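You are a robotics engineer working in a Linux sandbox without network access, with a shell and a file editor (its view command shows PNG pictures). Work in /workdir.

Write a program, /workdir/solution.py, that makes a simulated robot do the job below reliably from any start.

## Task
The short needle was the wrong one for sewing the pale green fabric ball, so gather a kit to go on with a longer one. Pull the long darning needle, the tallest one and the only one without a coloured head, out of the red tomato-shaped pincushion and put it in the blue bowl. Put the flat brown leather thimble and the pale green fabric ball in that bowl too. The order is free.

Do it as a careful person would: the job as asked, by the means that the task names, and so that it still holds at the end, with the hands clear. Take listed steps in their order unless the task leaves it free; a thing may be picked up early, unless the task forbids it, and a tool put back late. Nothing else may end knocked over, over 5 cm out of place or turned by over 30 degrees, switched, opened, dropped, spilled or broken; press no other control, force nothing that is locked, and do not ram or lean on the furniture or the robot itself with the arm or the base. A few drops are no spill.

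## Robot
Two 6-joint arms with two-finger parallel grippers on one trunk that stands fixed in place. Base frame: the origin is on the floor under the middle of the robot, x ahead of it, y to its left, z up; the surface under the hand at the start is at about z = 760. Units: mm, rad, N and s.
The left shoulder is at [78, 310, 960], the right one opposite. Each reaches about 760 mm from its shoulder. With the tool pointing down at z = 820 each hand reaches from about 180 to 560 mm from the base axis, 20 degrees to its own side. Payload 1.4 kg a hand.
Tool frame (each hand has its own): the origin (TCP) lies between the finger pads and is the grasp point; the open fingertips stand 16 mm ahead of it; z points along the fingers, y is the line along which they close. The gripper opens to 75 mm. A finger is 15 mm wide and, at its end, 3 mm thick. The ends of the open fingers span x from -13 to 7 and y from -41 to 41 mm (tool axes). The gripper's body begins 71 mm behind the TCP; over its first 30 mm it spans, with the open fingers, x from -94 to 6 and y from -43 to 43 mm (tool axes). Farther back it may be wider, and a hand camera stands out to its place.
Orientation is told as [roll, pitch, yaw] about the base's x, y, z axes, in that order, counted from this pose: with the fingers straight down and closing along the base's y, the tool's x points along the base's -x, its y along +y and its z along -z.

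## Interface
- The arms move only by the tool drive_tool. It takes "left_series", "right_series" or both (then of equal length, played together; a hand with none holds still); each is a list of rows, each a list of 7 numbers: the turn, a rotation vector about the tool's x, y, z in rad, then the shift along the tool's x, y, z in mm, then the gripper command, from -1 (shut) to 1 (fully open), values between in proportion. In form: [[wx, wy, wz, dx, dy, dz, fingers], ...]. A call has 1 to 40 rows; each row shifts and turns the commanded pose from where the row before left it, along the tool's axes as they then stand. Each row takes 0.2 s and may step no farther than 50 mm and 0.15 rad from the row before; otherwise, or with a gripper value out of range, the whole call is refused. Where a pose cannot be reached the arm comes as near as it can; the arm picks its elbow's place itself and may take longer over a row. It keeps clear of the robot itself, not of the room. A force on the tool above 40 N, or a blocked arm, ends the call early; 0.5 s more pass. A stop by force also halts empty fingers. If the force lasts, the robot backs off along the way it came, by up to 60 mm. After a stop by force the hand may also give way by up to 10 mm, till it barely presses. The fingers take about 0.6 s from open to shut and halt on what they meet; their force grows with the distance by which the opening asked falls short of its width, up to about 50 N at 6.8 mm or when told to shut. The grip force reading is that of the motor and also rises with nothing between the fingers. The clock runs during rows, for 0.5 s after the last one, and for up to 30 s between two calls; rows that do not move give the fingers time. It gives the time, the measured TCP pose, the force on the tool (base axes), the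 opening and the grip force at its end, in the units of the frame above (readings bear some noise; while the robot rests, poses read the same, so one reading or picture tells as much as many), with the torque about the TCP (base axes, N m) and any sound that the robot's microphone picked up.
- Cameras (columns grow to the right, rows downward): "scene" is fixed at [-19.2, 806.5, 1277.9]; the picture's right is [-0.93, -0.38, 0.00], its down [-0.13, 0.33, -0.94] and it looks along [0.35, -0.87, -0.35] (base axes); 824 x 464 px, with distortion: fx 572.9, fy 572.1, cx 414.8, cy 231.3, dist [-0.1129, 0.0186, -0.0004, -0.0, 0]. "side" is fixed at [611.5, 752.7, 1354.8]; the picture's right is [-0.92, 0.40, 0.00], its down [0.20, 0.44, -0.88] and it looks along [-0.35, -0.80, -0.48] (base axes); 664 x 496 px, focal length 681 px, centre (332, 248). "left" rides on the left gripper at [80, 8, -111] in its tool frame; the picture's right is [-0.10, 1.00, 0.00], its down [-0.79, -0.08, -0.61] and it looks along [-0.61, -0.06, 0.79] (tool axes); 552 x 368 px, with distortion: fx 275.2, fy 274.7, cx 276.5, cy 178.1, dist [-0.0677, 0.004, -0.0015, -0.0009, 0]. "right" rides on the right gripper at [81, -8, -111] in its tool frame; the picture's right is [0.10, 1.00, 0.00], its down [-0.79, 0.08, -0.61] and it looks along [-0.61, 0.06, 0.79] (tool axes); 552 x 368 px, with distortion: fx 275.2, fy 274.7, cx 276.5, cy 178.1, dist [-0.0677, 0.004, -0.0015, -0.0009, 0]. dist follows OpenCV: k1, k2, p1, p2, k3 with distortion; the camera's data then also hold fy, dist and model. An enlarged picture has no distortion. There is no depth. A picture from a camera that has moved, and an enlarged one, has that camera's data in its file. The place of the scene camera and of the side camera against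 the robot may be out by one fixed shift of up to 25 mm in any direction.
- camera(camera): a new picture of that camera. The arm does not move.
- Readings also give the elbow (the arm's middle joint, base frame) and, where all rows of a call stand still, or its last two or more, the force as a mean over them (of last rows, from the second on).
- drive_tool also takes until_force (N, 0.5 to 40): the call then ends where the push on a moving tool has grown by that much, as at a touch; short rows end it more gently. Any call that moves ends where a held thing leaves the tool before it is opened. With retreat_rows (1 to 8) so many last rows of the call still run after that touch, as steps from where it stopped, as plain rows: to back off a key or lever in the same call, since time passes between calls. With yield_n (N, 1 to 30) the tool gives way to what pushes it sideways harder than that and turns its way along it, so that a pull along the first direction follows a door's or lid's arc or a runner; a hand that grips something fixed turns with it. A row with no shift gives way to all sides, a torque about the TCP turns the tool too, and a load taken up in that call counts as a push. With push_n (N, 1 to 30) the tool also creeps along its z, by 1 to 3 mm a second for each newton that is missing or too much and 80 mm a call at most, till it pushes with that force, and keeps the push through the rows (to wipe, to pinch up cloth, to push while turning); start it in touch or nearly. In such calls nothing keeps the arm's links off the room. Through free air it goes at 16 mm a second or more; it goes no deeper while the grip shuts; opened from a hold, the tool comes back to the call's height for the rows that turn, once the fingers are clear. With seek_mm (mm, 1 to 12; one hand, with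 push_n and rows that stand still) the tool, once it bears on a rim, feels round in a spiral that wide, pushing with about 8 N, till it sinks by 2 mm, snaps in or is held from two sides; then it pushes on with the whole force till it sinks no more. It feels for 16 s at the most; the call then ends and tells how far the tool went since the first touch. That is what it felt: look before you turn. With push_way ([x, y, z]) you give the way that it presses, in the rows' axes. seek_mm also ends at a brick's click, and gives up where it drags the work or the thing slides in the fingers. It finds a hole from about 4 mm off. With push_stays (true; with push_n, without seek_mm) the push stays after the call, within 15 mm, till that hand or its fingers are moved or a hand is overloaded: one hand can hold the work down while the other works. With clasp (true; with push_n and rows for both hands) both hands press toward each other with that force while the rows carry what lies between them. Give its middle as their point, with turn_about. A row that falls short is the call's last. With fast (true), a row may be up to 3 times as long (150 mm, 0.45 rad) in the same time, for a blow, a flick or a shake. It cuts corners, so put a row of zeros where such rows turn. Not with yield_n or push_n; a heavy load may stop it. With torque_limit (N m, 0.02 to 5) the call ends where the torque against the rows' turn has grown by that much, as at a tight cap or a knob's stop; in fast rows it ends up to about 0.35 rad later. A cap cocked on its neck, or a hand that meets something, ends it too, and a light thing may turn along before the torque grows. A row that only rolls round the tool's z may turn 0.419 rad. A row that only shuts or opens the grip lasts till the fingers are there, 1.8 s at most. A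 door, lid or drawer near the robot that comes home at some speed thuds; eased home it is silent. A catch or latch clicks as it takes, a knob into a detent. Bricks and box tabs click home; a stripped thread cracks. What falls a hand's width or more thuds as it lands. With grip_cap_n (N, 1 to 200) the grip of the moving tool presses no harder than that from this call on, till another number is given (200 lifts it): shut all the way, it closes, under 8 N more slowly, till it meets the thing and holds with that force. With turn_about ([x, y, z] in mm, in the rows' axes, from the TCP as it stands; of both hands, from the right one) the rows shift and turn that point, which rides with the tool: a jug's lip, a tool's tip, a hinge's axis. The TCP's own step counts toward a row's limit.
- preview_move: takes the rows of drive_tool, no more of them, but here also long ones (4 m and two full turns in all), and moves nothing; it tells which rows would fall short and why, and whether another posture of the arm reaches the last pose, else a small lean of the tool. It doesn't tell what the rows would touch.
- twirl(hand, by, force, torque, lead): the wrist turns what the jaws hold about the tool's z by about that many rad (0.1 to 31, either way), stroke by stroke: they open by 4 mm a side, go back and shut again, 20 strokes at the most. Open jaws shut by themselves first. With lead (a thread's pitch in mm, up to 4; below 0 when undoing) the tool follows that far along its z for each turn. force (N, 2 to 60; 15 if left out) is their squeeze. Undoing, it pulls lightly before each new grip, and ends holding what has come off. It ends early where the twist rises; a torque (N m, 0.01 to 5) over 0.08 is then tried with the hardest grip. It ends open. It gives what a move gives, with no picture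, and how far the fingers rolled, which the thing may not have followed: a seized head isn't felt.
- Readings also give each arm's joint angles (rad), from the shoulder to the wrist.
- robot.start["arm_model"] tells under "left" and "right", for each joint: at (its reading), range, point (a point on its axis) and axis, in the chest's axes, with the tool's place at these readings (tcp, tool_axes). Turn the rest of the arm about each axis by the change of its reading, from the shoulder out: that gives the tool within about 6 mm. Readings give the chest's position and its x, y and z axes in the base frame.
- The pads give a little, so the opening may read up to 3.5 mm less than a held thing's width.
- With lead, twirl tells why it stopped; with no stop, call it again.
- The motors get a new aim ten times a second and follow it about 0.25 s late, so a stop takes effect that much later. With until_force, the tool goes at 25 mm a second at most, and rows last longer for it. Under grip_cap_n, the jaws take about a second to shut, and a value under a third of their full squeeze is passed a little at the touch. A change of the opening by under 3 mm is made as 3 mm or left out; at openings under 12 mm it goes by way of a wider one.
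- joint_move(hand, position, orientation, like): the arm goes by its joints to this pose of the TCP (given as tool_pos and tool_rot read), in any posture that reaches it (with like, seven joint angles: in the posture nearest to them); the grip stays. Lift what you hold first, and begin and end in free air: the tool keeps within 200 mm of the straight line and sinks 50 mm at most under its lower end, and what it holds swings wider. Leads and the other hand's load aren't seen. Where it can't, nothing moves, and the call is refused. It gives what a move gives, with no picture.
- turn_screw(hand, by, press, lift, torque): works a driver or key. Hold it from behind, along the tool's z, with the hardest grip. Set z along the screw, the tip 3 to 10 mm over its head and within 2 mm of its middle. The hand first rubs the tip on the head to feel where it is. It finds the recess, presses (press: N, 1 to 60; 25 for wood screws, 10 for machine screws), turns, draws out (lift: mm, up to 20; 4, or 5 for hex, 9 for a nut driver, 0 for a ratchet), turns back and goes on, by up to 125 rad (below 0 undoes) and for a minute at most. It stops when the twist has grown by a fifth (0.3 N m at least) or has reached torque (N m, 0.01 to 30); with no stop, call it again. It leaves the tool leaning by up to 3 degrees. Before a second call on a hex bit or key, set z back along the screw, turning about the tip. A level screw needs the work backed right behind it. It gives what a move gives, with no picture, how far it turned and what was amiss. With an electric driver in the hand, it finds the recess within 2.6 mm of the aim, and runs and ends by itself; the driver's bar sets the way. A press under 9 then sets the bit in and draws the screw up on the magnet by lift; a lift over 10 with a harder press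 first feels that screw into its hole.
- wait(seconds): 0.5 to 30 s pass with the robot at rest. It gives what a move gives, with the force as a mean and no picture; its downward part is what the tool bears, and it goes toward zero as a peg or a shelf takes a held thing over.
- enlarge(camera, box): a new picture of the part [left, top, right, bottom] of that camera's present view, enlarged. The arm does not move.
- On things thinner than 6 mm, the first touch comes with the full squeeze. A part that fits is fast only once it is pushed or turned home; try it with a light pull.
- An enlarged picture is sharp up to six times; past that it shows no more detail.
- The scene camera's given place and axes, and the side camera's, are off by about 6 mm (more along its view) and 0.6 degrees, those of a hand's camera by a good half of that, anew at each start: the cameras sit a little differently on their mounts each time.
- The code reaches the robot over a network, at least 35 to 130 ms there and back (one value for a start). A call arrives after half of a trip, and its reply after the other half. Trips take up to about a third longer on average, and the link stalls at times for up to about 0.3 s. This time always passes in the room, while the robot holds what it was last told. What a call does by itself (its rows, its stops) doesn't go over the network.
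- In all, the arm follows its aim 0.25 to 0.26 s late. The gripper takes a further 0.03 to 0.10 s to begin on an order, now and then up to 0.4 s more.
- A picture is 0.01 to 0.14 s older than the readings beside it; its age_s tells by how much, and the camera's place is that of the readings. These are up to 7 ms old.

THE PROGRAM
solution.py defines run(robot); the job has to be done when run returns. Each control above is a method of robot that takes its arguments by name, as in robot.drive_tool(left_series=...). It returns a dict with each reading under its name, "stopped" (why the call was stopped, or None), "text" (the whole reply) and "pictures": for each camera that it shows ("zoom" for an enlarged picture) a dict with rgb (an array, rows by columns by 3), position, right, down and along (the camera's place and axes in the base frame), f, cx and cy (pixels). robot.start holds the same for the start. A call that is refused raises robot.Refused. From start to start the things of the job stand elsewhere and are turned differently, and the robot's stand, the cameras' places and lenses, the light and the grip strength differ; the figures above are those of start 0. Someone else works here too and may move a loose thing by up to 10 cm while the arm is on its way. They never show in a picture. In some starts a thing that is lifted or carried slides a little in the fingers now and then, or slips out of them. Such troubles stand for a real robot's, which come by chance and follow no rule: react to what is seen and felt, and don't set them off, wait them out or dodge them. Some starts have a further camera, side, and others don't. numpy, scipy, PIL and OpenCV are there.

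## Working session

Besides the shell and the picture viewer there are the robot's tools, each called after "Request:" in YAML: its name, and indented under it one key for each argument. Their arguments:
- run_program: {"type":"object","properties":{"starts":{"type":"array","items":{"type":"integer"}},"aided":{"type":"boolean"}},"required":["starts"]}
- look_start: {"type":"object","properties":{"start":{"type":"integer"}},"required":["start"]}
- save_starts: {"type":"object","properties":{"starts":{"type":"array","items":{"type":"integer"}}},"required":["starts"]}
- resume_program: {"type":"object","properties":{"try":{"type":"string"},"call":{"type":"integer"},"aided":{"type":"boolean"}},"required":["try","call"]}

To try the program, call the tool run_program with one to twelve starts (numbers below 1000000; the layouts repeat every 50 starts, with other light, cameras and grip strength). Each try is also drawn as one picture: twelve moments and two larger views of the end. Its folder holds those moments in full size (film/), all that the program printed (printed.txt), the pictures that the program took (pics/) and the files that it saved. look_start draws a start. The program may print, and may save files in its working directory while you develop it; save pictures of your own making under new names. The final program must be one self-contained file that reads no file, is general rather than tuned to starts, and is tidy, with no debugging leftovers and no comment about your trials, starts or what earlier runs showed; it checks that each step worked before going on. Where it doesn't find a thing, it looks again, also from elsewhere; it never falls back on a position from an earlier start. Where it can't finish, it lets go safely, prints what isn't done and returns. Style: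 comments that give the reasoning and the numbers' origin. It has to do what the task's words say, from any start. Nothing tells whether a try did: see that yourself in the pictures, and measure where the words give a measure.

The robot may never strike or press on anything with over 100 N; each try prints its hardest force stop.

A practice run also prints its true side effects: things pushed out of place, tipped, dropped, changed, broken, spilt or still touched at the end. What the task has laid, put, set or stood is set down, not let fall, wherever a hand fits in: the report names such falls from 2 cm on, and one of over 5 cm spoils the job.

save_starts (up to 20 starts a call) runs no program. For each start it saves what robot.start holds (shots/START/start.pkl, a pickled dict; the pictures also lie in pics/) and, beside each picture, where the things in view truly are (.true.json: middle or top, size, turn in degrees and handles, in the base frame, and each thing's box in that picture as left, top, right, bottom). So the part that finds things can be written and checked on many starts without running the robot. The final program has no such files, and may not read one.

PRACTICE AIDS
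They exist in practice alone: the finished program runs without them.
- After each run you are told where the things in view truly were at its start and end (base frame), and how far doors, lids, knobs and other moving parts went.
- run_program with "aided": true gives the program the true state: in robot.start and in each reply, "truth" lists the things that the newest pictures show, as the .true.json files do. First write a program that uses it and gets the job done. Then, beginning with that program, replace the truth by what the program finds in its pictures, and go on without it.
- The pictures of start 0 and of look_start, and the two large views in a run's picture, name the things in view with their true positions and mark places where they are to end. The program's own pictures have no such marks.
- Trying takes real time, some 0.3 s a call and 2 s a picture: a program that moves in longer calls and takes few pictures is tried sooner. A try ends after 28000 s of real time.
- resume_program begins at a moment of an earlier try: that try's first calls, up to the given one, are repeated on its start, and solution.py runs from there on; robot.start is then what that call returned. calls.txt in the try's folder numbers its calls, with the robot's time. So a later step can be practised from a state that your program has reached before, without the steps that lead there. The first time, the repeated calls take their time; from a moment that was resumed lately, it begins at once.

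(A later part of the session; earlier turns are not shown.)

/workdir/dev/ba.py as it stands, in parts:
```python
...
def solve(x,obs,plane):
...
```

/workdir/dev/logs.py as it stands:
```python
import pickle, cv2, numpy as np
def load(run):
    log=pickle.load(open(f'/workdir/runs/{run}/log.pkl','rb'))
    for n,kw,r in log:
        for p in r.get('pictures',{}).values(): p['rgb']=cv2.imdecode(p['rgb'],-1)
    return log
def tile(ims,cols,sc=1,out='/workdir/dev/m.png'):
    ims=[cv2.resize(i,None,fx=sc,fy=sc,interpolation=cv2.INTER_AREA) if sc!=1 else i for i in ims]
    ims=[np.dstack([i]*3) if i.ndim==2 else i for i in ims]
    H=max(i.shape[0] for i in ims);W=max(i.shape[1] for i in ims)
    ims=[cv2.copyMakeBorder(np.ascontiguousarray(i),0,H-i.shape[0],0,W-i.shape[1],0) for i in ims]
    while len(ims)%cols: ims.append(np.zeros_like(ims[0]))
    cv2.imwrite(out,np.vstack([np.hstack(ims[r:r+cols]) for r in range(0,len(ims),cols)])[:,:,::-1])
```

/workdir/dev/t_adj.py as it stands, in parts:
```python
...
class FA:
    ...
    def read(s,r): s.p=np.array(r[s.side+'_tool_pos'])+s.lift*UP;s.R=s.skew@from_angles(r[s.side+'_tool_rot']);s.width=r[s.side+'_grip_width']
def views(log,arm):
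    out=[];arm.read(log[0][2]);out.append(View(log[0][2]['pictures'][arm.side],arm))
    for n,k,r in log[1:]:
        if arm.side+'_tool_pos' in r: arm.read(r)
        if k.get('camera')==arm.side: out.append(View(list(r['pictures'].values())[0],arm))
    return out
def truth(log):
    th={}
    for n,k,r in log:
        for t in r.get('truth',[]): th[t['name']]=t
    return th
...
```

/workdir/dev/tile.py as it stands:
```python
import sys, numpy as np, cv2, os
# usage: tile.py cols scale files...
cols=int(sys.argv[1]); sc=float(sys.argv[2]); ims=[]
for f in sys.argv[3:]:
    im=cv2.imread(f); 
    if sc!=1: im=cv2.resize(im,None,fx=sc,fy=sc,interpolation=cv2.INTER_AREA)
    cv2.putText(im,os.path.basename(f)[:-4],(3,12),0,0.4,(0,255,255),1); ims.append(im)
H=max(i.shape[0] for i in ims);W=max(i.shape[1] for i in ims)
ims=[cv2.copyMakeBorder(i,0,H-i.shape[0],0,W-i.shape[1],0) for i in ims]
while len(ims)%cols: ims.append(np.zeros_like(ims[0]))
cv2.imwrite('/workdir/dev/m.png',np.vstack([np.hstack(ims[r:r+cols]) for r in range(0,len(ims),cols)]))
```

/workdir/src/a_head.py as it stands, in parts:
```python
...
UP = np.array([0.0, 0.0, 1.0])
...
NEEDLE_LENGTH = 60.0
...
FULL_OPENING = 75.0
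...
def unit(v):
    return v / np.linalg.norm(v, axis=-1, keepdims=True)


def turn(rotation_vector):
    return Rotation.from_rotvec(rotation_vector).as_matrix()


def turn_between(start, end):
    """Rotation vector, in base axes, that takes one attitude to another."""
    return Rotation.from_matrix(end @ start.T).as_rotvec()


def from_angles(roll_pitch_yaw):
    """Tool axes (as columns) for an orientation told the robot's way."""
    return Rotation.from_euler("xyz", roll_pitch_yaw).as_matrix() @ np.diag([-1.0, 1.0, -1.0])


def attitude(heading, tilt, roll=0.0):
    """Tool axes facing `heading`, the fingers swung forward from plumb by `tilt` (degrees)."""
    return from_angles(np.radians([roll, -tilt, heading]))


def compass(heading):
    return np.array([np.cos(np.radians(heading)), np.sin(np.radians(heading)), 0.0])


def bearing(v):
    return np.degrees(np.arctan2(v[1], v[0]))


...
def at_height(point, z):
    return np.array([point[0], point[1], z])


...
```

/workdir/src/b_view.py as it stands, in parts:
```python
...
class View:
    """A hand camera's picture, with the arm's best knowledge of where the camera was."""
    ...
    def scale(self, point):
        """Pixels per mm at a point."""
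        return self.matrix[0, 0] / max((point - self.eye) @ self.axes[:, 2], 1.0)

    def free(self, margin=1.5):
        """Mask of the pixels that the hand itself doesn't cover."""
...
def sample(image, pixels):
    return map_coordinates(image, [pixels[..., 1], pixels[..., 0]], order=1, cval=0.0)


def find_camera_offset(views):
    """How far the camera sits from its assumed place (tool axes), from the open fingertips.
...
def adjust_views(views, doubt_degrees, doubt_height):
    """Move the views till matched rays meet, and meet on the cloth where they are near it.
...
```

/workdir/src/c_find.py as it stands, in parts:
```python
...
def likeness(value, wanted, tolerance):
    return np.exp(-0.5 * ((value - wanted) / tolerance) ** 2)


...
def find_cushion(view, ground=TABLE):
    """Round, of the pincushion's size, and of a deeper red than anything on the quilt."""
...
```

View /workdir/dev/m.png

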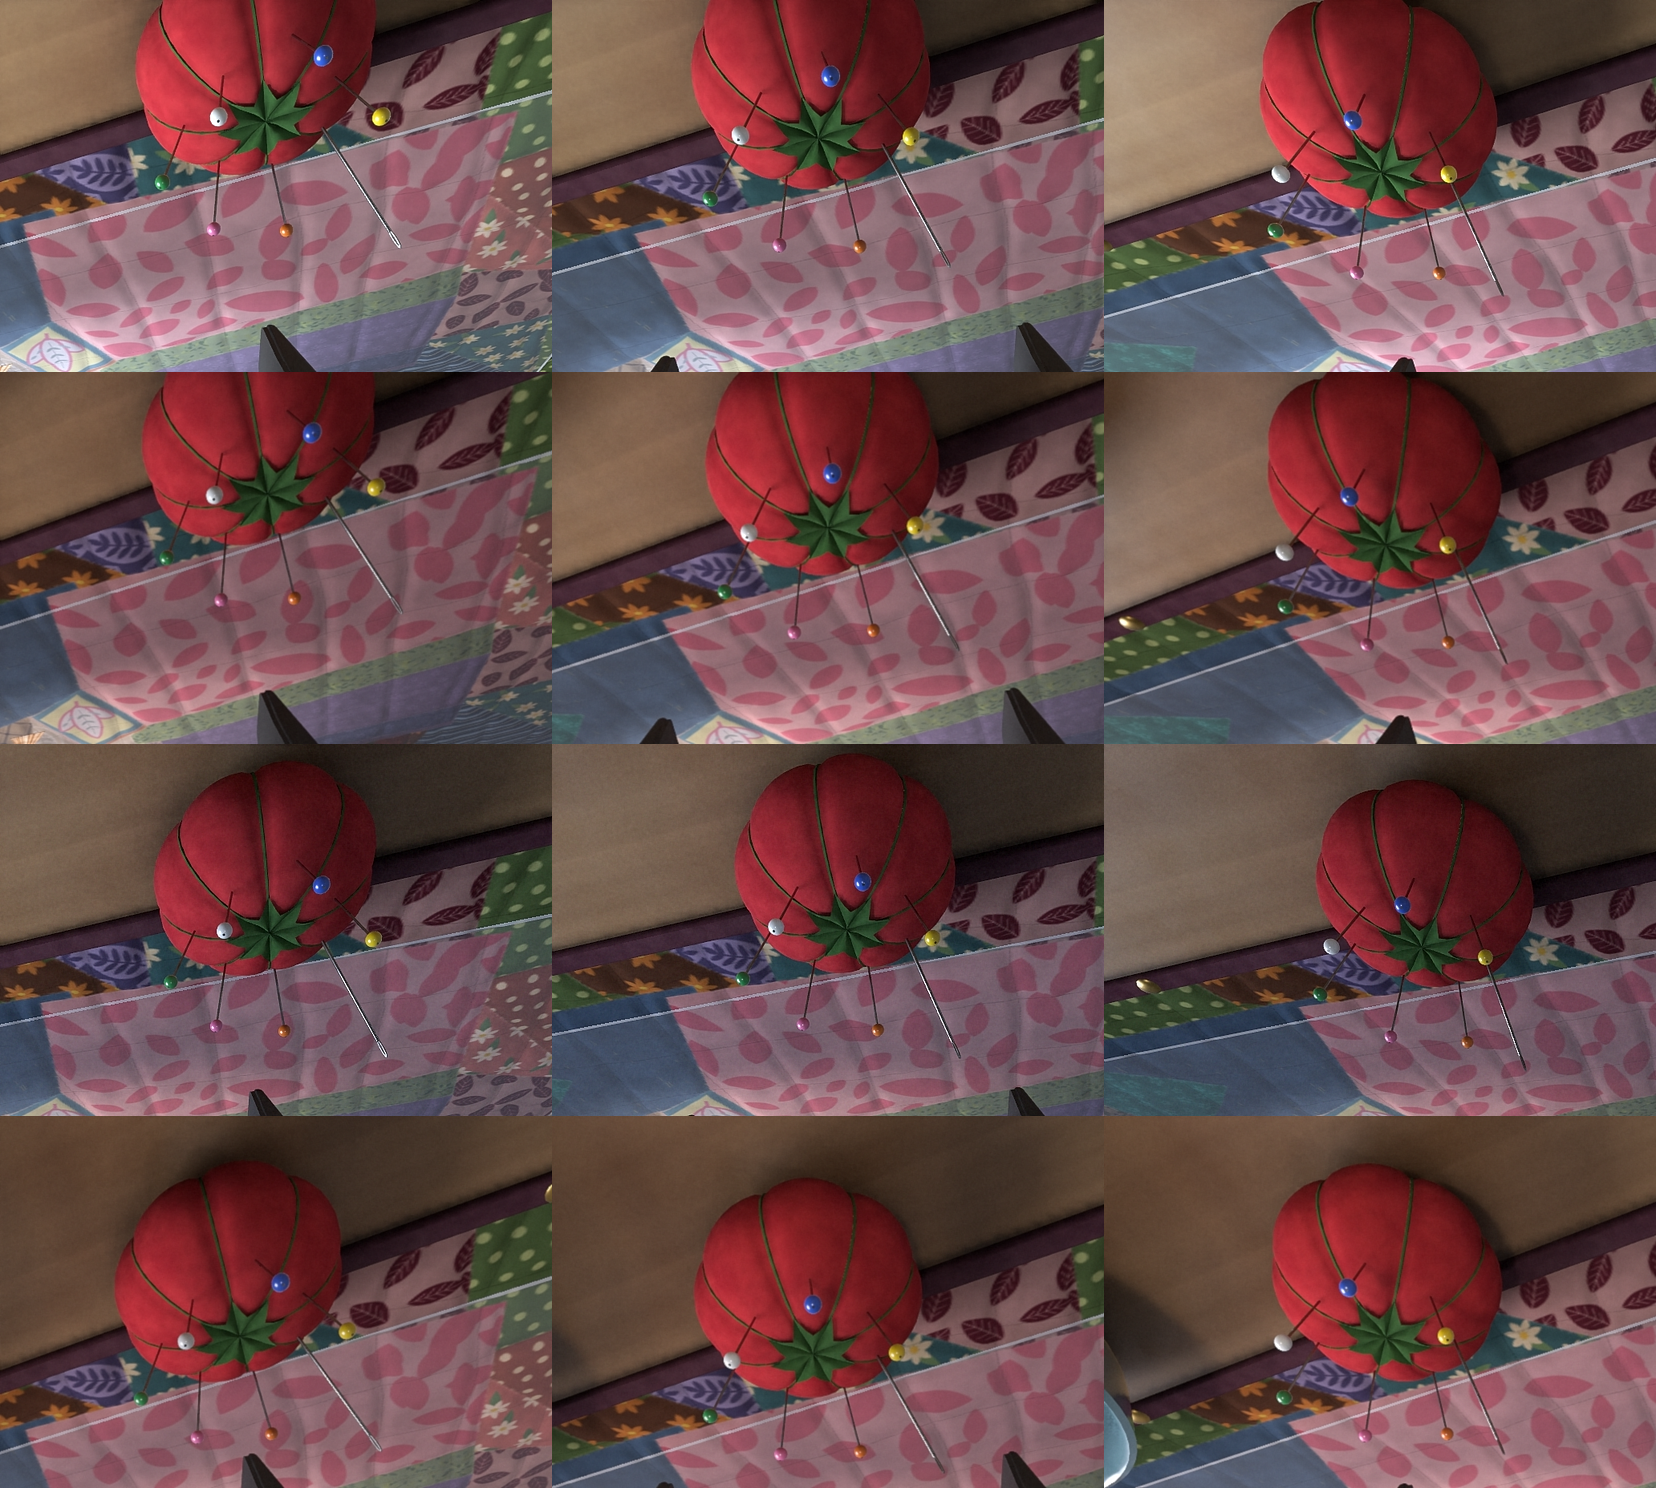

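```bash
cd /workdir; cat > src/d_needle.py <<'E'

# ------------------------------------------------------------------------------ finding the needle

class Streaks:
    """How much each pixel of a view looks like part of a needle, for each of 12 directions.

    Steel shows dark in one place and bright in the next, so all that counts is a thin
    stripe that differs in the same way from both its sides.
    """
    DIRECTIONS = 12

    def __init__(self, view, near):
        self.view = view
        colours = np.log(view.rgb.astype(np.float32) + 12)
        aside = max(2.0, 1.1 * view.scale(near))        # just clear of a needle 1 mm thick
        grid = np.mgrid[-12:13, -12:13][::-1].transpose(1, 2, 0)
        maps = []
        for angle in np.arange(self.DIRECTIONS) * np.pi / self.DIRECTIONS:
            along, across = grid @ [np.cos(angle), np.sin(angle)], grid @ [-np.sin(angle), np.cos(angle)]
            strokes = [likeness(along, 0, aside) * likeness(across, at, 0.6) for at in (0, -aside, aside)]
            middle, one, other = (cv2.filter2D(colours, -1, s / s.sum()) for s in strokes)
            stripe = np.minimum(middle - one, middle - other).clip(0) + np.minimum(one - middle, other - middle).clip(0)
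            # Saturated at a contrast of some 15 %, so that length counts rather than glare.
            maps.append(np.tanh(cv2.GaussianBlur(stripe.mean(axis=2), (0, 0), 0.8) / 0.12))
        self.maps = np.array(maps) * view.free()

    def along(self, lines):
        """The evidence at the points of straight lines, given as [..., point, xyz]."""
        pixels = self.view.pixels(lines)
        run = pixels[..., -1:, :] - pixels[..., :1, :]
        direction = np.round(np.arctan2(run[..., 1], run[..., 0]) / np.pi * self.DIRECTIONS) % self.DIRECTIONS
        where = np.broadcast_arrays(direction, pixels[..., 1], pixels[..., 0])
        return map_coordinates(self.maps, where, order=1)


def line_end(evidence):
    """Index at which a line that begins with clear evidence fades out."""
    return np.cumsum(evidence - 0.5 * np.median(evidence[:len(evidence) // 4])).argmax()


def find_standing_needle(views, cushion):
    """Top end and upward direction of the tallest shaft in the pincushion, or None.

    The pins' heads end 17 mm over the cushion and the needle 36 mm, so a steep line that all
    views show from 10 to 30 mm over it can only be the needle.
    """
    level = cushion[2] + CUSHION_HEIGHT / 2 + 22
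    streaks = [Streaks(view, at_height(cushion, level)) for view in views]
    rises = np.arange(-12.0, 9.0)

    def points(lines, rises):
        """Lines are given as x and y on the level and their two slopes."""
        flat = lines[..., None, :2] + lines[..., None, 2:] * rises[:, None]
        return np.concatenate([flat, np.broadcast_to(level + rises[:, None], flat[..., :1].shape)], axis=-1)

    def support(lines):
        each = np.array([s.along(points(lines, rises)) for s in streaks])
        halves = [each[..., :10].mean(axis=-1), each[..., 10:].mean(axis=-1)]
        return np.exp(np.log(np.concatenate(halves) + 0.02).mean(axis=0))

    # Where on the level do all views see a streak? Try every lean up to 35 degrees from there.
    spots = at_height(cushion, level) + np.pad(np.mgrid[-50:50:0.4, -50:50:0.4].T, ((0, 0), (0, 0), (0, 1)))
    common = np.prod([sample(s.maps.max(axis=0), s.view.pixels(spots)) for s in streaks], axis=0)
    peaks = np.flatnonzero(common == cv2.dilate(common, np.ones((3, 3))))
    spots = spots.reshape(-1, 3)[peaks[np.argsort(-common.flat[peaks])[:150]], :2]
    slopes = np.mgrid[-0.7:0.71:0.05, -0.7:0.71:0.05].reshape(2, -1).T
    lines = np.concatenate(np.broadcast_arrays(spots[:, None], slopes), axis=-1).reshape(-1, 4)
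    fits = [minimize(lambda line: -support(line), line, method="Nelder-Mead",
                     options={"initial_simplex": line + np.diag([0.5, 0.5, 0.04, 0.04, 0])[:, :4],
                              "xatol": 0.01, "fatol": 0.002})
            for line in lines[np.argsort(-support(lines))[:6]]]
    best = min(fits, key=lambda fit: fit.fun)
    shaft = points(best.x, np.arange(-12.0, 40.0, 0.5))
    top = shaft[line_end(np.mean([s.along(shaft) for s in streaks], axis=0))]
    find_standing_needle.dbg = -best.fun, streaks
    if -best.fun < 0.25 or top[2] < level + 5:
        return None
    return top, unit(shaft[-1] - shaft[0])
E
cat > dev/t_needle.py <<'E'
import sys,time; sys.path.insert(0,'dev')
from t_adj import *
exec(open('src/d_needle.py').read())
ims=[]
for s in (1,4,5,9,12,18,21,24):
    log=load(f'006_start{s}')
    arm=FA(log[0][2],'left');V=views(log,arm);off=find_camera_offset(V[:3]);arm.camera_place=arm.camera_place+off
    V=views(log,arm);Z=V[3:6];res=adjust_views(Z,4,8)
    arm.skew,arm.lift=res; V=views(log,arm)
    c=max(find_cushion(V[6]),key=lambda x:x.score).place
    t=time.time();r=find_standing_needle(Z,c);t=time.time()-t
    sc,st=find_standing_needle.dbg
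    th=truth(log)
    print(s,'cush err',c-th['pincushion']['centre'],'score %.2f t %.1f'%(sc,t), r and (r[0]-c, round(np.degrees(np.arccos(r[1][2])),1), round(bearing(r[1]),1)))
    if s in(4,12,18,24):
      for v,k in zip(Z,st):
        im=(v.rgb*0.5+k.maps.max(0)[...,None]*127).astype(np.uint8)
        if r:
            for p in v.pixels([r[0],r[0]-30*r[1]]): cv2.circle(im,tuple(p.astype(int)),6,(0,255,0),1)
        ims.append(im)
tile(ims,3,0.8)
E
python3 dev/t_needle.py
```

```text
1 cush err [-2.9  2.7  0. ] score 1.02 t 3.3 (array([18. , 25.8, 57. ]), np.float64(19.7), np.float64(55.2))
4 cush err [-2.8  5.4  0. ] score 0.99 t 3.4 (array([20. , 24.9, 55.5]), np.float64(20.4), np.float64(55.2))
5 cush err [ 0.9 -1.   0. ] score 0.93 t 3.3 (array([21.2, 25.3, 59.5]), np.float64(20.1), np.float64(55.4))
9 cush err [-2.7  1.   0. ] score 1.02 t 3.3 (array([21.4, 25.6, 58.5]), np.float64(20.4), np.float64(53.6))
12 cush err [ 3.1 -2.6  0. ] score 0.98 t 3.1 (array([21. , 26.1, 60. ]), np.float64(20.0), np.float64(56.8))
18 cush err [-2.1  2.   0. ] score 1.02 t 3.2 (array([21.2, 25.4, 59. ]), np.float64(20.6), np.float64(53.6))
21 cush err [-3.6  8.7  0. ] score 0.95 t 3.2 (array([19.3, 24.1, 54. ]), np.float64(20.0), np.float64(54.5))
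24 cush err [ 0.7 -0.8  0. ] score 1.01 t 3.3 (array([19.6, 26.4, 59.5]), np.float64(20.7), np.float64(54.8))
```

View /workdir/dev/m.png

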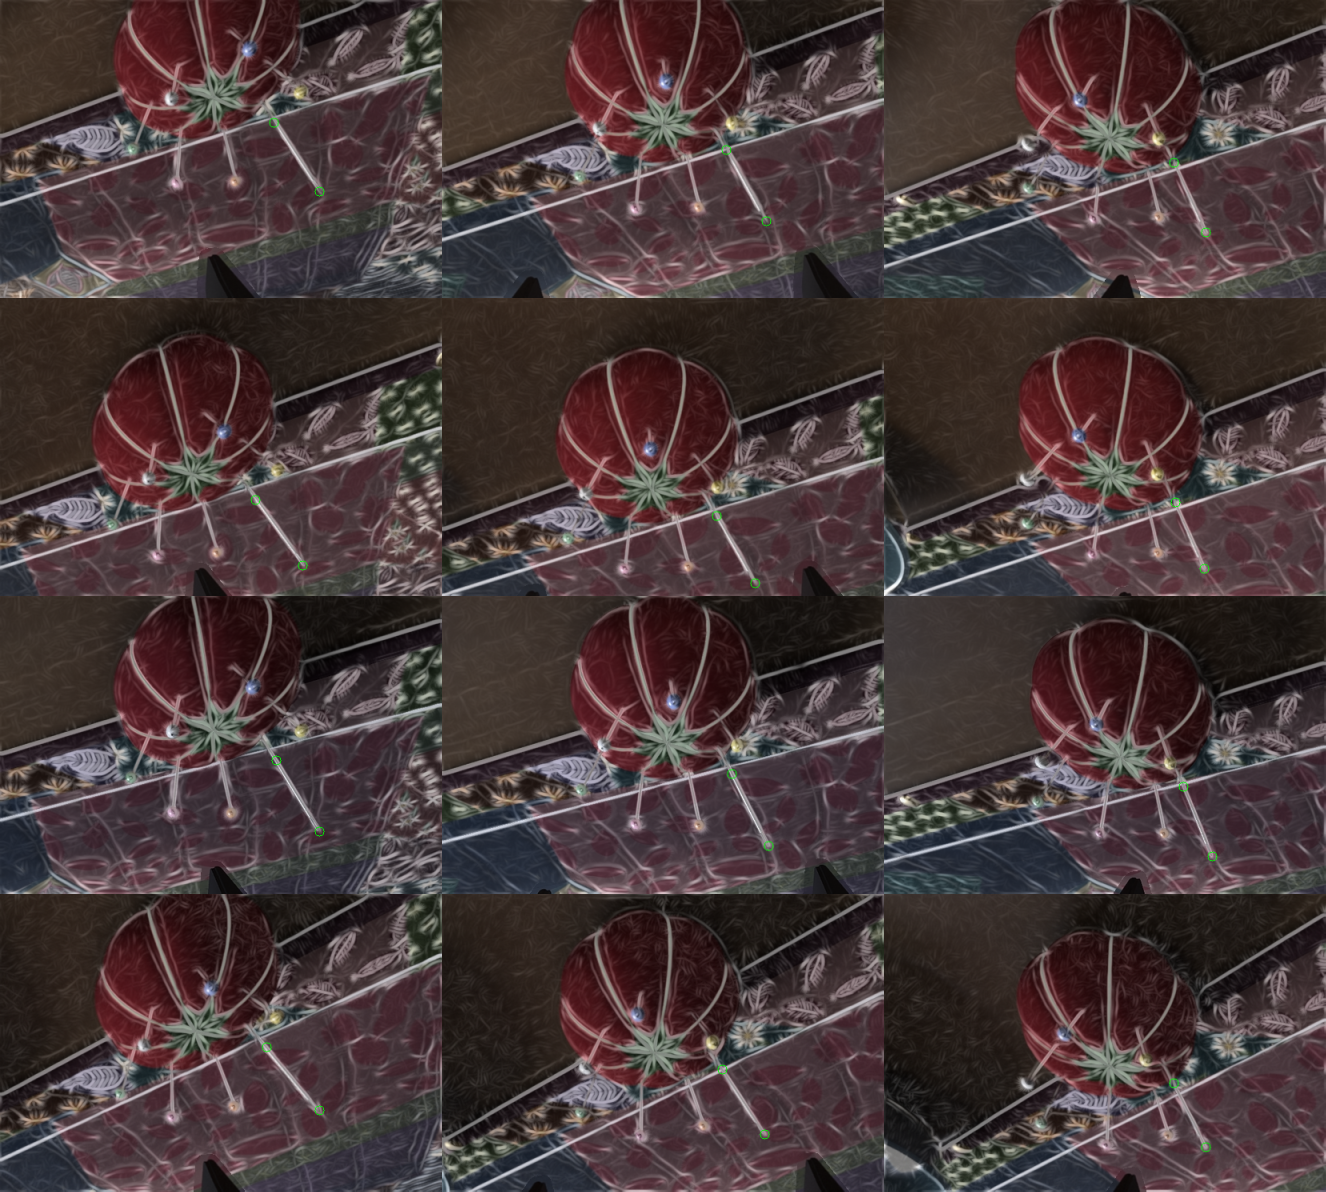

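```bash
cd /workdir; cat > dev/t_show.py <<'E'
import sys; sys.path.insert(0,'dev')
from t_adj import *
ims=[]
for s in (1,5,12):
    log=load(f'006_start{s}')
    z=[r['pictures']['right']['rgb'] for n,k,r in log if k.get('camera')=='right']
    ims+=[z[2],z[4],z[5]]
tile(ims,3)
arm=FA(log[0][2],'right')
for n,k,r in log[1:12]:
    if 'right_tool_pos' in r: arm.read(r)
    if k.get('camera')=='right': print(list(r.keys()), (r['pictures']['right']['position']-arm.p-arm.R@arm.camera_place).round(2))
import json
for s in range(30):
    th={}
    for f in glob.glob(f'shots/{s}/pics/*.true.json'):
        d=json.load(open(f)); d=d if isinstance(d,list) else d.get('things',d)
        for t in d: th[t['name']]=t
    try:
        W=np.array(th['scrap bowl']['centre'][:2]);T=np.array(th['leather thimble']['centre'][:2]);B=np.array(th['fabric ball']['centre'][:2]);S=B+[312,-151]
        box=np.linalg.norm(np.maximum(np.abs(T-S)-[135,85],0))
        print(s,'bowl',W,'rR %.0f rL %.0f'%(np.linalg.norm(W-[60,-300]),np.linalg.norm(W-[60,300])),'cush %.0f'%np.linalg.norm(W-B-[140,280]),'| th',T,th['leather thimble']['yaw'],'r %.0f box %.0f ball %.0f bowl %.0f'%(np.linalg.norm(T-[60,-300]),box,np.linalg.norm(T-B),np.linalg.norm(T-W)))
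    except KeyError as e: print(s,e)
E
python3 dev/t_show.py
```

```text
['stopped', 'text', 'taken', 'truth', 'pictures'] [ 1.1 -0.1  0.2]
['stopped', 'text', 'taken', 'truth', 'pictures'] [0.7 0.4 0.1]
['stopped', 'text', 'taken', 'truth', 'pictures'] [1.  0.2 0. ]
['stopped', 'text', 'taken', 'truth', 'pictures'] [0.8 0.5 0.3]
['stopped', 'text', 'taken', 'truth', 'pictures'] [0.8 0.  0.4]
0 bowl [335.  -7.] rR 402 rL 412 cush 207 | th [ 412. -169.] -18.0 r 376 box 99 ball 91 bowl 179
1 bowl [432.  76.] rR 529 rL 434 cush 186 | th [ 422. -135.] 132.0 r 398 box 185 ball 56 bowl 211
2 bowl [403.  94.] rR 522 rL 400 cush 198 | th [ 490. -228.] -144.0 r 436 box 117 ball 160 bowl 334
3 bowl [409.  14.] rR 469 rL 451 cush 211 | th [ 454. -257.] 66.0 r 396 box 153 ball 129 bowl 275
4 bowl [488.  -6.] rR 519 rL 526 cush 176 | th [ 551. -184.] -97.0 r 505 box 57 ball 133 bowl 189
5 bowl [439.  84.] rR 540 rL 436 cush 147 | th [ 568. -128.] -1.0 r 536 box 78 ball 138 bowl 248
6 bowl [321.  62.] rR 446 rL 353 cush 242 | th [ 494. -127.] -56.0 r 467 box 66 ball 123 bowl 256
7 bowl [359. -20.] rR 410 rL 438 cush 201 | th [ 451. -211.] -135.0 r 401 box 112 ball 77 bowl 212
8 bowl [338.  52.] rR 449 rL 373 cush 198 | th [ 462. -179.] -20.0 r 420 box 45 ball 165 bowl 262
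9 bowl [367.  63.] rR 475 rL 388 cush 205 | th [445. -80.] 73.0 r 443 box 130 ball 65 bowl 163
10 bowl [427.  -2.] rR 473 rL 475 cush 209 | th [ 543. -142.] -88.0 r 508 box 84 ball 114 bowl 182
11 bowl [446.  20.] rR 501 rL 477 cush 148 | th [ 510. -236.] 96.0 r 455 box 98 ball 98 bowl 264
12 bowl [529.   4.] rR 559 rL 555 cush 152 | th [ 509. -293.] -79.0 r 449 box 98 ball 181 bowl 298
13 bowl [393.  28.] rR 467 rL 430 cush 176 | th [ 459. -110.] -2.0 r 442 box 130 ball 81 bowl 153
14 bowl [334. -21.] rR 391 rL 422 cush 222 | th [ 495. -249.] 113.0 r 438 box 62 ball 134 bowl 279
15 bowl [377. -20.] rR 423 rL 450 cush 227 | th [ 436. -251.] -115.0 r 379 box 171 ball 71 bowl 238
16 bowl [443.   0.] rR 487 rL 487 cush 169 | th [ 369. -204.] 172.0 r 324 box 188 ball 75 bowl 217
17 bowl [439.  -1.] rR 483 rL 484 cush 171 | th [ 465. -137.] -145.0 r 437 box 109 ball 85 bowl 138
18 bowl [327. 133.] rR 509 rL 315 cush 158 | th [ 430. -155.] -93.0 r 397 box 77 ball 125 bowl 306
19 bowl [437. -16.] rR 472 rL 492 cush 186 | th [ 368. -225.] 113.0 r 317 box 189 ball 96 bowl 220
20 bowl [364.  32.] rR 450 rL 405 cush 196 | th [ 443. -231.] -128.0 r 389 box 114 ball 119 bowl 275
21 bowl [359. -30.] rR 403 rL 445 cush 207 | th [ 450. -314.] 60.0 r 390 box 107 ball 151 bowl 298
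22 bowl [458. -13.] rR 491 rL 506 cush 198 | th [ 538. -209.] 175.0 r 487 box 69 ball 134 bowl 212
23 bowl [326.  58.] rR 446 rL 360 cush 240 | th [ 410. -194.] 59.0 r 366 box 147 ball 118 bowl 266
24 bowl [439. -66.] rR 445 rL 527 cush 169 | th [ 337. -289.] -66.0 r 277 box 170 ball 109 bowl 245
25 bowl [393.  75.] rR 502 rL 402 cush 147 | th [416. -75.] -173.0 r 421 box 186 ball 66 bowl 152
26 bowl [527.  58.] rR 588 rL 526 cush 148 | th [531. -60.] -171.0 r 529 box 115 ball 103 bowl 118
27 bowl [424.  50.] rR 505 rL 442 cush 157 | th [433. -84.] -78.0 r 431 box 97 ball 103 bowl 134
28 bowl [408. -50.] rR 428 rL 494 cush 187 | th [ 463. -271.] -178.0 r 404 box 94 ball 123 bowl 228
29 bowl [308. 113.] rR 482 rL 311 cush 184 | th [ 404. -118.] -40.0 r 389 box 107 ball 83 bowl 250
```

View /workdir/dev/m.png

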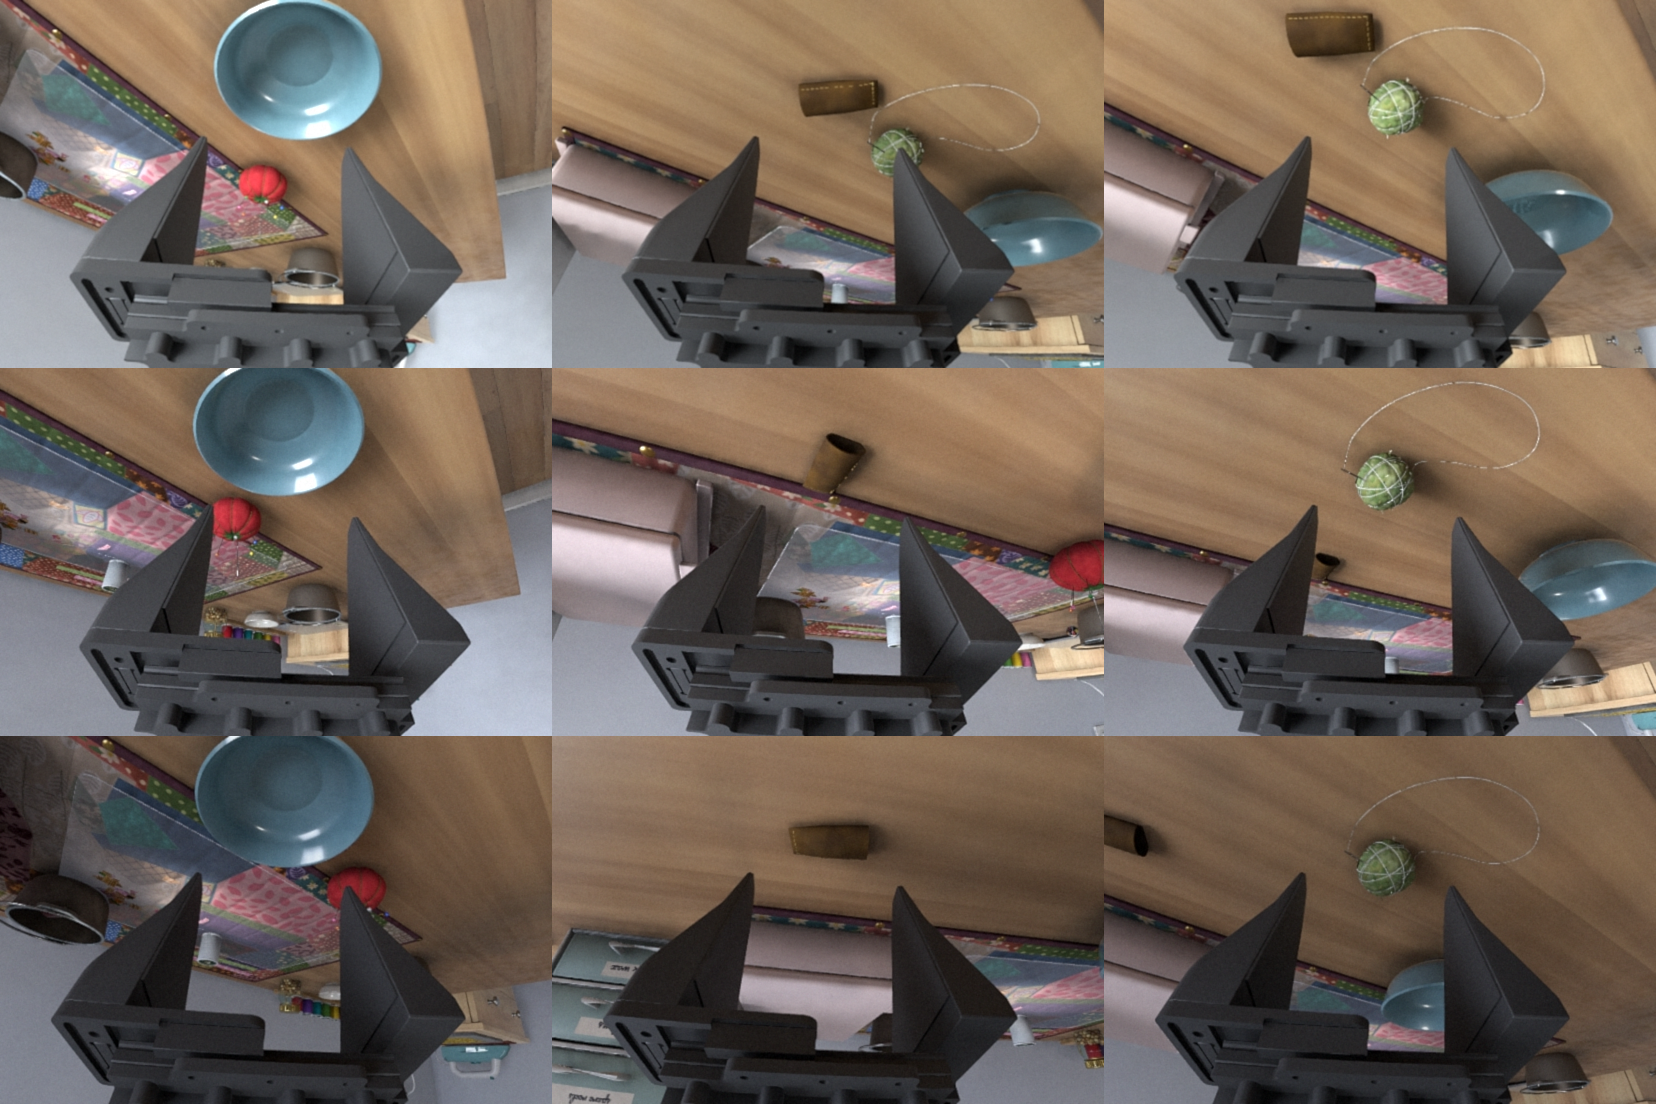

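```bash
cd /workdir; sed -i '/find_standing_needle.dbg/d' src/d_needle.py
cat >> src/d_needle.py <<'E'


def find_shaft(view, root, toward, sideways, play):
    """The needle near where one view should show it: its clearness, and its root and far end.

    The expected line runs from `root` to `toward`; each end may be off `sideways` by `play`.
    """
    streaks = Streaks(view, root)
    offsets = np.mgrid[-play:play:0.25, -2:2.1:0.5].reshape(2, -1).T.cumsum(axis=1)
    ends = np.array([root, toward]) + offsets[:, :, None] * sideways
    evidence = streaks.along(np.linspace(ends[:, 0], ends[:, 1], 40, axis=1))
    support = np.sqrt(evidence[:, :20].mean(axis=1) * evidence[:, 20:].mean(axis=1))
    root, toward = ends[support.argmax()]
    shaft = root + unit(toward - root) * np.arange(0, NEEDLE_LENGTH, 0.5)[:, None]
    return support.max(), shaft[line_end(streaks.along(shaft))]
E
cat > src/e_arm.py <<'E'

# ------------------------------------------------------------------------------ the arms

class Arm:
    """One arm, spoken to in calibrated poses: `p` is its TCP and `R` its tool axes."""
    JOINTS = [0, 1, 3, 4, 5, 6]     # of the seven angles told, the third never moves

    def __init__(self, robot, side):
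        self.robot, self.side = robot, side
        self.outward = 1 if side == "left" else -1
        self.skew, self.lift = np.eye(3), 0.0       # the readings' error, till it is measured
        self.calibrated, self.parked = False, False
        self.read(robot.start)
        self.aim, self.opening = self.reading, FULL_OPENING

        self.first_picture = picture = robot.start["pictures"][side]
        axes = np.array([picture["right"], picture["down"], picture["along"]]).T
        self.camera_place = self.R.T @ (picture["position"] - self.p)
        self.camera_axes = self.R.T @ Rotation.from_matrix(axes).as_matrix()

        model, chest = robot.start["arm_model"][side], np.array(robot.start["chest position"])
        self.zero, self.ranges, self.pivots, self.joint_axes = (
            np.array(model[key])[self.JOINTS] for key in ("at", "range", "point", "axis"))
        self.pivots = self.pivots + chest
        self.home = np.array(model["tcp"]) + chest, Rotation.from_matrix(np.array(model["tool_axes"]).T).as_matrix()

    def read(self, reply):
        self.reading = np.array(reply[f"{self.side}_tool_pos"]), from_angles(reply[f"{self.side}_tool_rot"])
        self.width = reply[f"{self.side}_grip_width"]

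    @property
    def p(self):
        return self.reading[0] + self.lift * UP

    @property
    def R(self):
        return self.skew @ self.reading[1]

    def facing(self, point):
        """Heading from the shoulder to a point."""
        return bearing(point - self.pivots[0])

    def reaches(self, places, attitudes):
        """Which of these poses the arm reaches with some mm to spare (damped least squares)."""
        places = places - self.lift * UP + 8 * unit((places - self.pivots[0]) * [1, 1, 0])
        attitudes = self.skew.T @ attitudes
        low, high = (self.ranges + [0.06, -0.06]).T
        angles = np.tile(self.zero, (len(places), 1))
        for _ in range(25):
            rotation, offset, axes, pivots = np.tile(np.eye(3), (len(places), 1, 1)), 0.0, [], []
            for axis, pivot, angle in zip(unit(self.joint_axes), self.pivots, (angles - self.zero).T):
                axes.append(rotation @ axis)
                pivots.append(rotation @ pivot + offset)
                rotation = rotation @ turn(angle[:, None] * axis)
                offset = pivots[-1] - rotation @ pivot
            tcp, axes = rotation @ self.home[0] + offset, np.array(axes)
            # A radian counts as 200 mm, about the hand's length.
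            error = np.hstack([places - tcp, 200 * turn_between(rotation @ self.home[1], attitudes)])
            slopes = np.concatenate([np.cross(axes, tcp - pivots), 200 * axes], axis=2).transpose(1, 0, 2)
            step = np.linalg.solve(slopes @ slopes.transpose(0, 2, 1) + 25 * np.eye(6),
                                   slopes @ error[..., None])[..., 0]
            angles = np.clip(angles + step / np.maximum(1, np.abs(step).max(axis=1, keepdims=True) / 0.5), low, high)
        return np.linalg.norm(error, axis=1) < 1

    def drive(self, shift, rotation=np.zeros(3), opening=None, step=30.0, rest=0, **limits):
        """Shift and turn the commanded pose evenly. Returns why the call was stopped, if it was."""
        if opening is not None:
            self.opening = opening
        count = int(np.ceil(max(np.linalg.norm(shift) / step, np.linalg.norm(rotation) / 0.1, 1)))
        (place, axes), grip, rows = self.aim, 2 * self.opening / FULL_OPENING - 1, []
        for _ in range(count):
            rows.append([*(axes.T @ rotation / count).tolist(), *(axes.T @ shift / count).tolist(), grip])
            axes = turn(rotation / count) @ axes
        rows += [[0, 0, 0, 0, 0, 0, grip]] * rest
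        for first in range(0, len(rows), 40):
            reply = self.robot.drive_tool(**{f"{self.side}_series": rows[first:first + 40]}, **limits)
            self.read(reply)
            self.parked = False
            # After a stop or a shortfall the robot goes on from where the tool is.
            if reply["stopped"] or any("out of reach" in key for key in reply):
                self.aim = self.reading
                return reply["stopped"]
        self.aim = place + shift, axes
        return None

    def move(self, place, axes=None, **options):
        """Go straight to a pose; friction leaves the tool a few mm short of it."""
        rotation = np.zeros(3) if axes is None else turn_between(self.aim[1], self.skew.T @ axes)
        return self.drive(place - self.lift * UP - self.aim[0], rotation, **options)

    def creep(self, place, tolerance=1.0):
        """Go to a place exactly, by asking again for what the readings show to be missing."""
        for _ in range(4):
            if np.linalg.norm(place - self.p) < tolerance:
                break
            stopped = self.drive(place - self.p, step=6)
            if stopped:
                return stopped
        return None

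    def grip(self, opening, force=200):
        self.drive(np.zeros(3), opening=opening, rest=3, grip_cap_n=force)

    def look(self):
        return View(self.robot.camera(camera=self.side)["pictures"][self.side], self)

    def look_closely(self, middle, half_width):
        """An enlarged picture that takes in `half_width` mm to each side of a point."""
        whole = View(self.first_picture, self)
        size = np.array(whole.rgb.shape[1::-1])
        half = size / 2 * np.clip(2 * half_width * whole.scale(middle) / size[0], 0.2, 0.95)
        centre = np.clip(whole.pixels(middle), half, size - half)
        box = np.r_[centre - half, centre + half].round().astype(int).tolist()
        return View(self.robot.enlarge(camera=self.side, box=box)["pictures"]["zoom"], self)

    def recalibrate(self, views, doubt_degrees, doubt_height):
        """Correct the views, and with them the arm's idea of its readings' error."""
        correction = adjust_views(views, doubt_degrees, doubt_height)
        if correction:
            self.skew, self.lift = correction[0] @ self.skew, self.lift + correction[1]
        return correction is not None
E
sed -i 's/return Rotation.from_matrix(end @ start.T).as_rotvec()/return Rotation.from_matrix(end @ np.swapaxes(start, -1, -2)).as_rotvec()/' src/a_head.py
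cat > dev/t_ik.py <<'E'
import sys,time; sys.path.insert(0,'dev')
from t_adj import *
exec(open('src/e_arm.py').read())
log=load('006_start1')
class R: start=log[0][2]
a=Arm(R,'right')
print(a.pivots,a.ranges)
for tilt in (0,20,40):
  for off in (-110,-90,-45,0,45,90,110):
    r=np.arange(150,720,10.); P=a.pivots[0]*[1,1,0]+r[:,None]*compass(30)+775*UP
    t=time.time();ok=a.reaches(P,np.array([attitude(30+off,tilt)]*len(r)))
    print(tilt,off,r[ok][[0,-1]] if ok.any() else None,ok.sum(),round(time.time()-t,2),end=' | ')
  print()
E
python3 dev/t_ik.py
```

```text
[[  59.9 -299.8  919.3]
 [  74.6 -286.2  960.2]
 [ 121.1 -243.5 1216.5]
 [ 306.1  -73.6 1239.4]
 [ 336.3  -45.8 1166.2]
 [ 307.8  -72.1 1130.1]] [[-2.6  3. ]
 [-1.5  2.1]
 [ 0.   3.1]
 [-1.5  1.5]
 [ 0.   3.1]
 [-2.1  2.1]]
0 -110 [150. 540.] 40 0.01 | 0 -90 [150. 520.] 38 0.01 | 0 -45 [150. 490.] 35 0.01 | 0 0 [150. 480.] 34 0.01 | 0 45 [150. 490.] 35 0.01 | 0 90 [150. 520.] 38 0.01 | 0 110 [150. 540.] 40 0.01 | 
20 -110 [230. 500.] 28 0.01 | 20 -90 [150. 520.] 38 0.01 | 20 -45 [150. 550.] 41 0.01 | 20 0 [150. 560.] 42 0.01 | 20 45 [150. 550.] 41 0.01 | 20 90 [150. 520.] 38 0.01 | 20 110 [230. 500.] 28 0.01 | 
40 -110 None 0 0.01 | 40 -90 [200. 510.] 32 0.01 | 40 -45 [170. 610.] 45 0.01 | 40 0 [230. 640.] 42 0.01 | 40 45 [170. 610.] 45 0.01 | 40 90 [200. 510.] 32 0.01 | 40 110 None 0 0.01 | 
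```

```bash
cd /workdir; cat > dev/t_show.py <<'E'
import json,glob,numpy as np
seen={}
for s in range(30):
    th=[]
    for f in glob.glob(f'shots/{s}/pics/*.true.json'):
        d=json.load(open(f)); th+=d if isinstance(d,list) else d.get('things',d)
    B=[t for t in th if t['name']=='fabric ball'][0]['centre']
    for t in th:
        if 'size' in t and t['name'] not in('scrap bowl','leather thimble'): seen.setdefault(t['name'],set()).add((tuple(int(a) for a in np.array(t['centre'])-[B[0],B[1],0]),tuple(int(a) for a in t['size']),t.get('yaw')))
for k,v in seen.items(): print(k,len(v),list(v)[:2])
E
python3 dev/t_show.py; python3 dev/tile.py 2 1 shots/21/pics/000_scene.png shots/21/pics/000_right.png shots/24/pics/000_scene.png shots/24/pics/000_right.png
```

```text
fabric ball 1 [((0, 0, 775), (34, 36, 30), -90.0)]
pot of finished beads 1 [((250, 595, 790), (122, 148, 61), 10.0)]
finished fabric bead 8 [((250, 566, 777), (26, 26, 25), -90.0), ((250, 623, 777), (26, 26, 25), -90.0)]
pincushion 1 [((140, 280, 782), (67, 66, 44), 90.0)]
sewing box 1 [((312, -151, 785), (169, 270, 43), -91.0)]
long darning needle 1 [((153, 299, 811), (60, 1, 1), -124.0)]
glass-headed pin 5 [((136, 257, 802), (36, 4, 4), 81.0), ((118, 289, 802), (36, 4, 4), -21.0)]
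frosted craft mat 1 [((355, 230, 765), (457, 305, 2), -90.0)]
small thread reel 1 [((287, -282, 898), (27, 26, 34), -90.0)]
```

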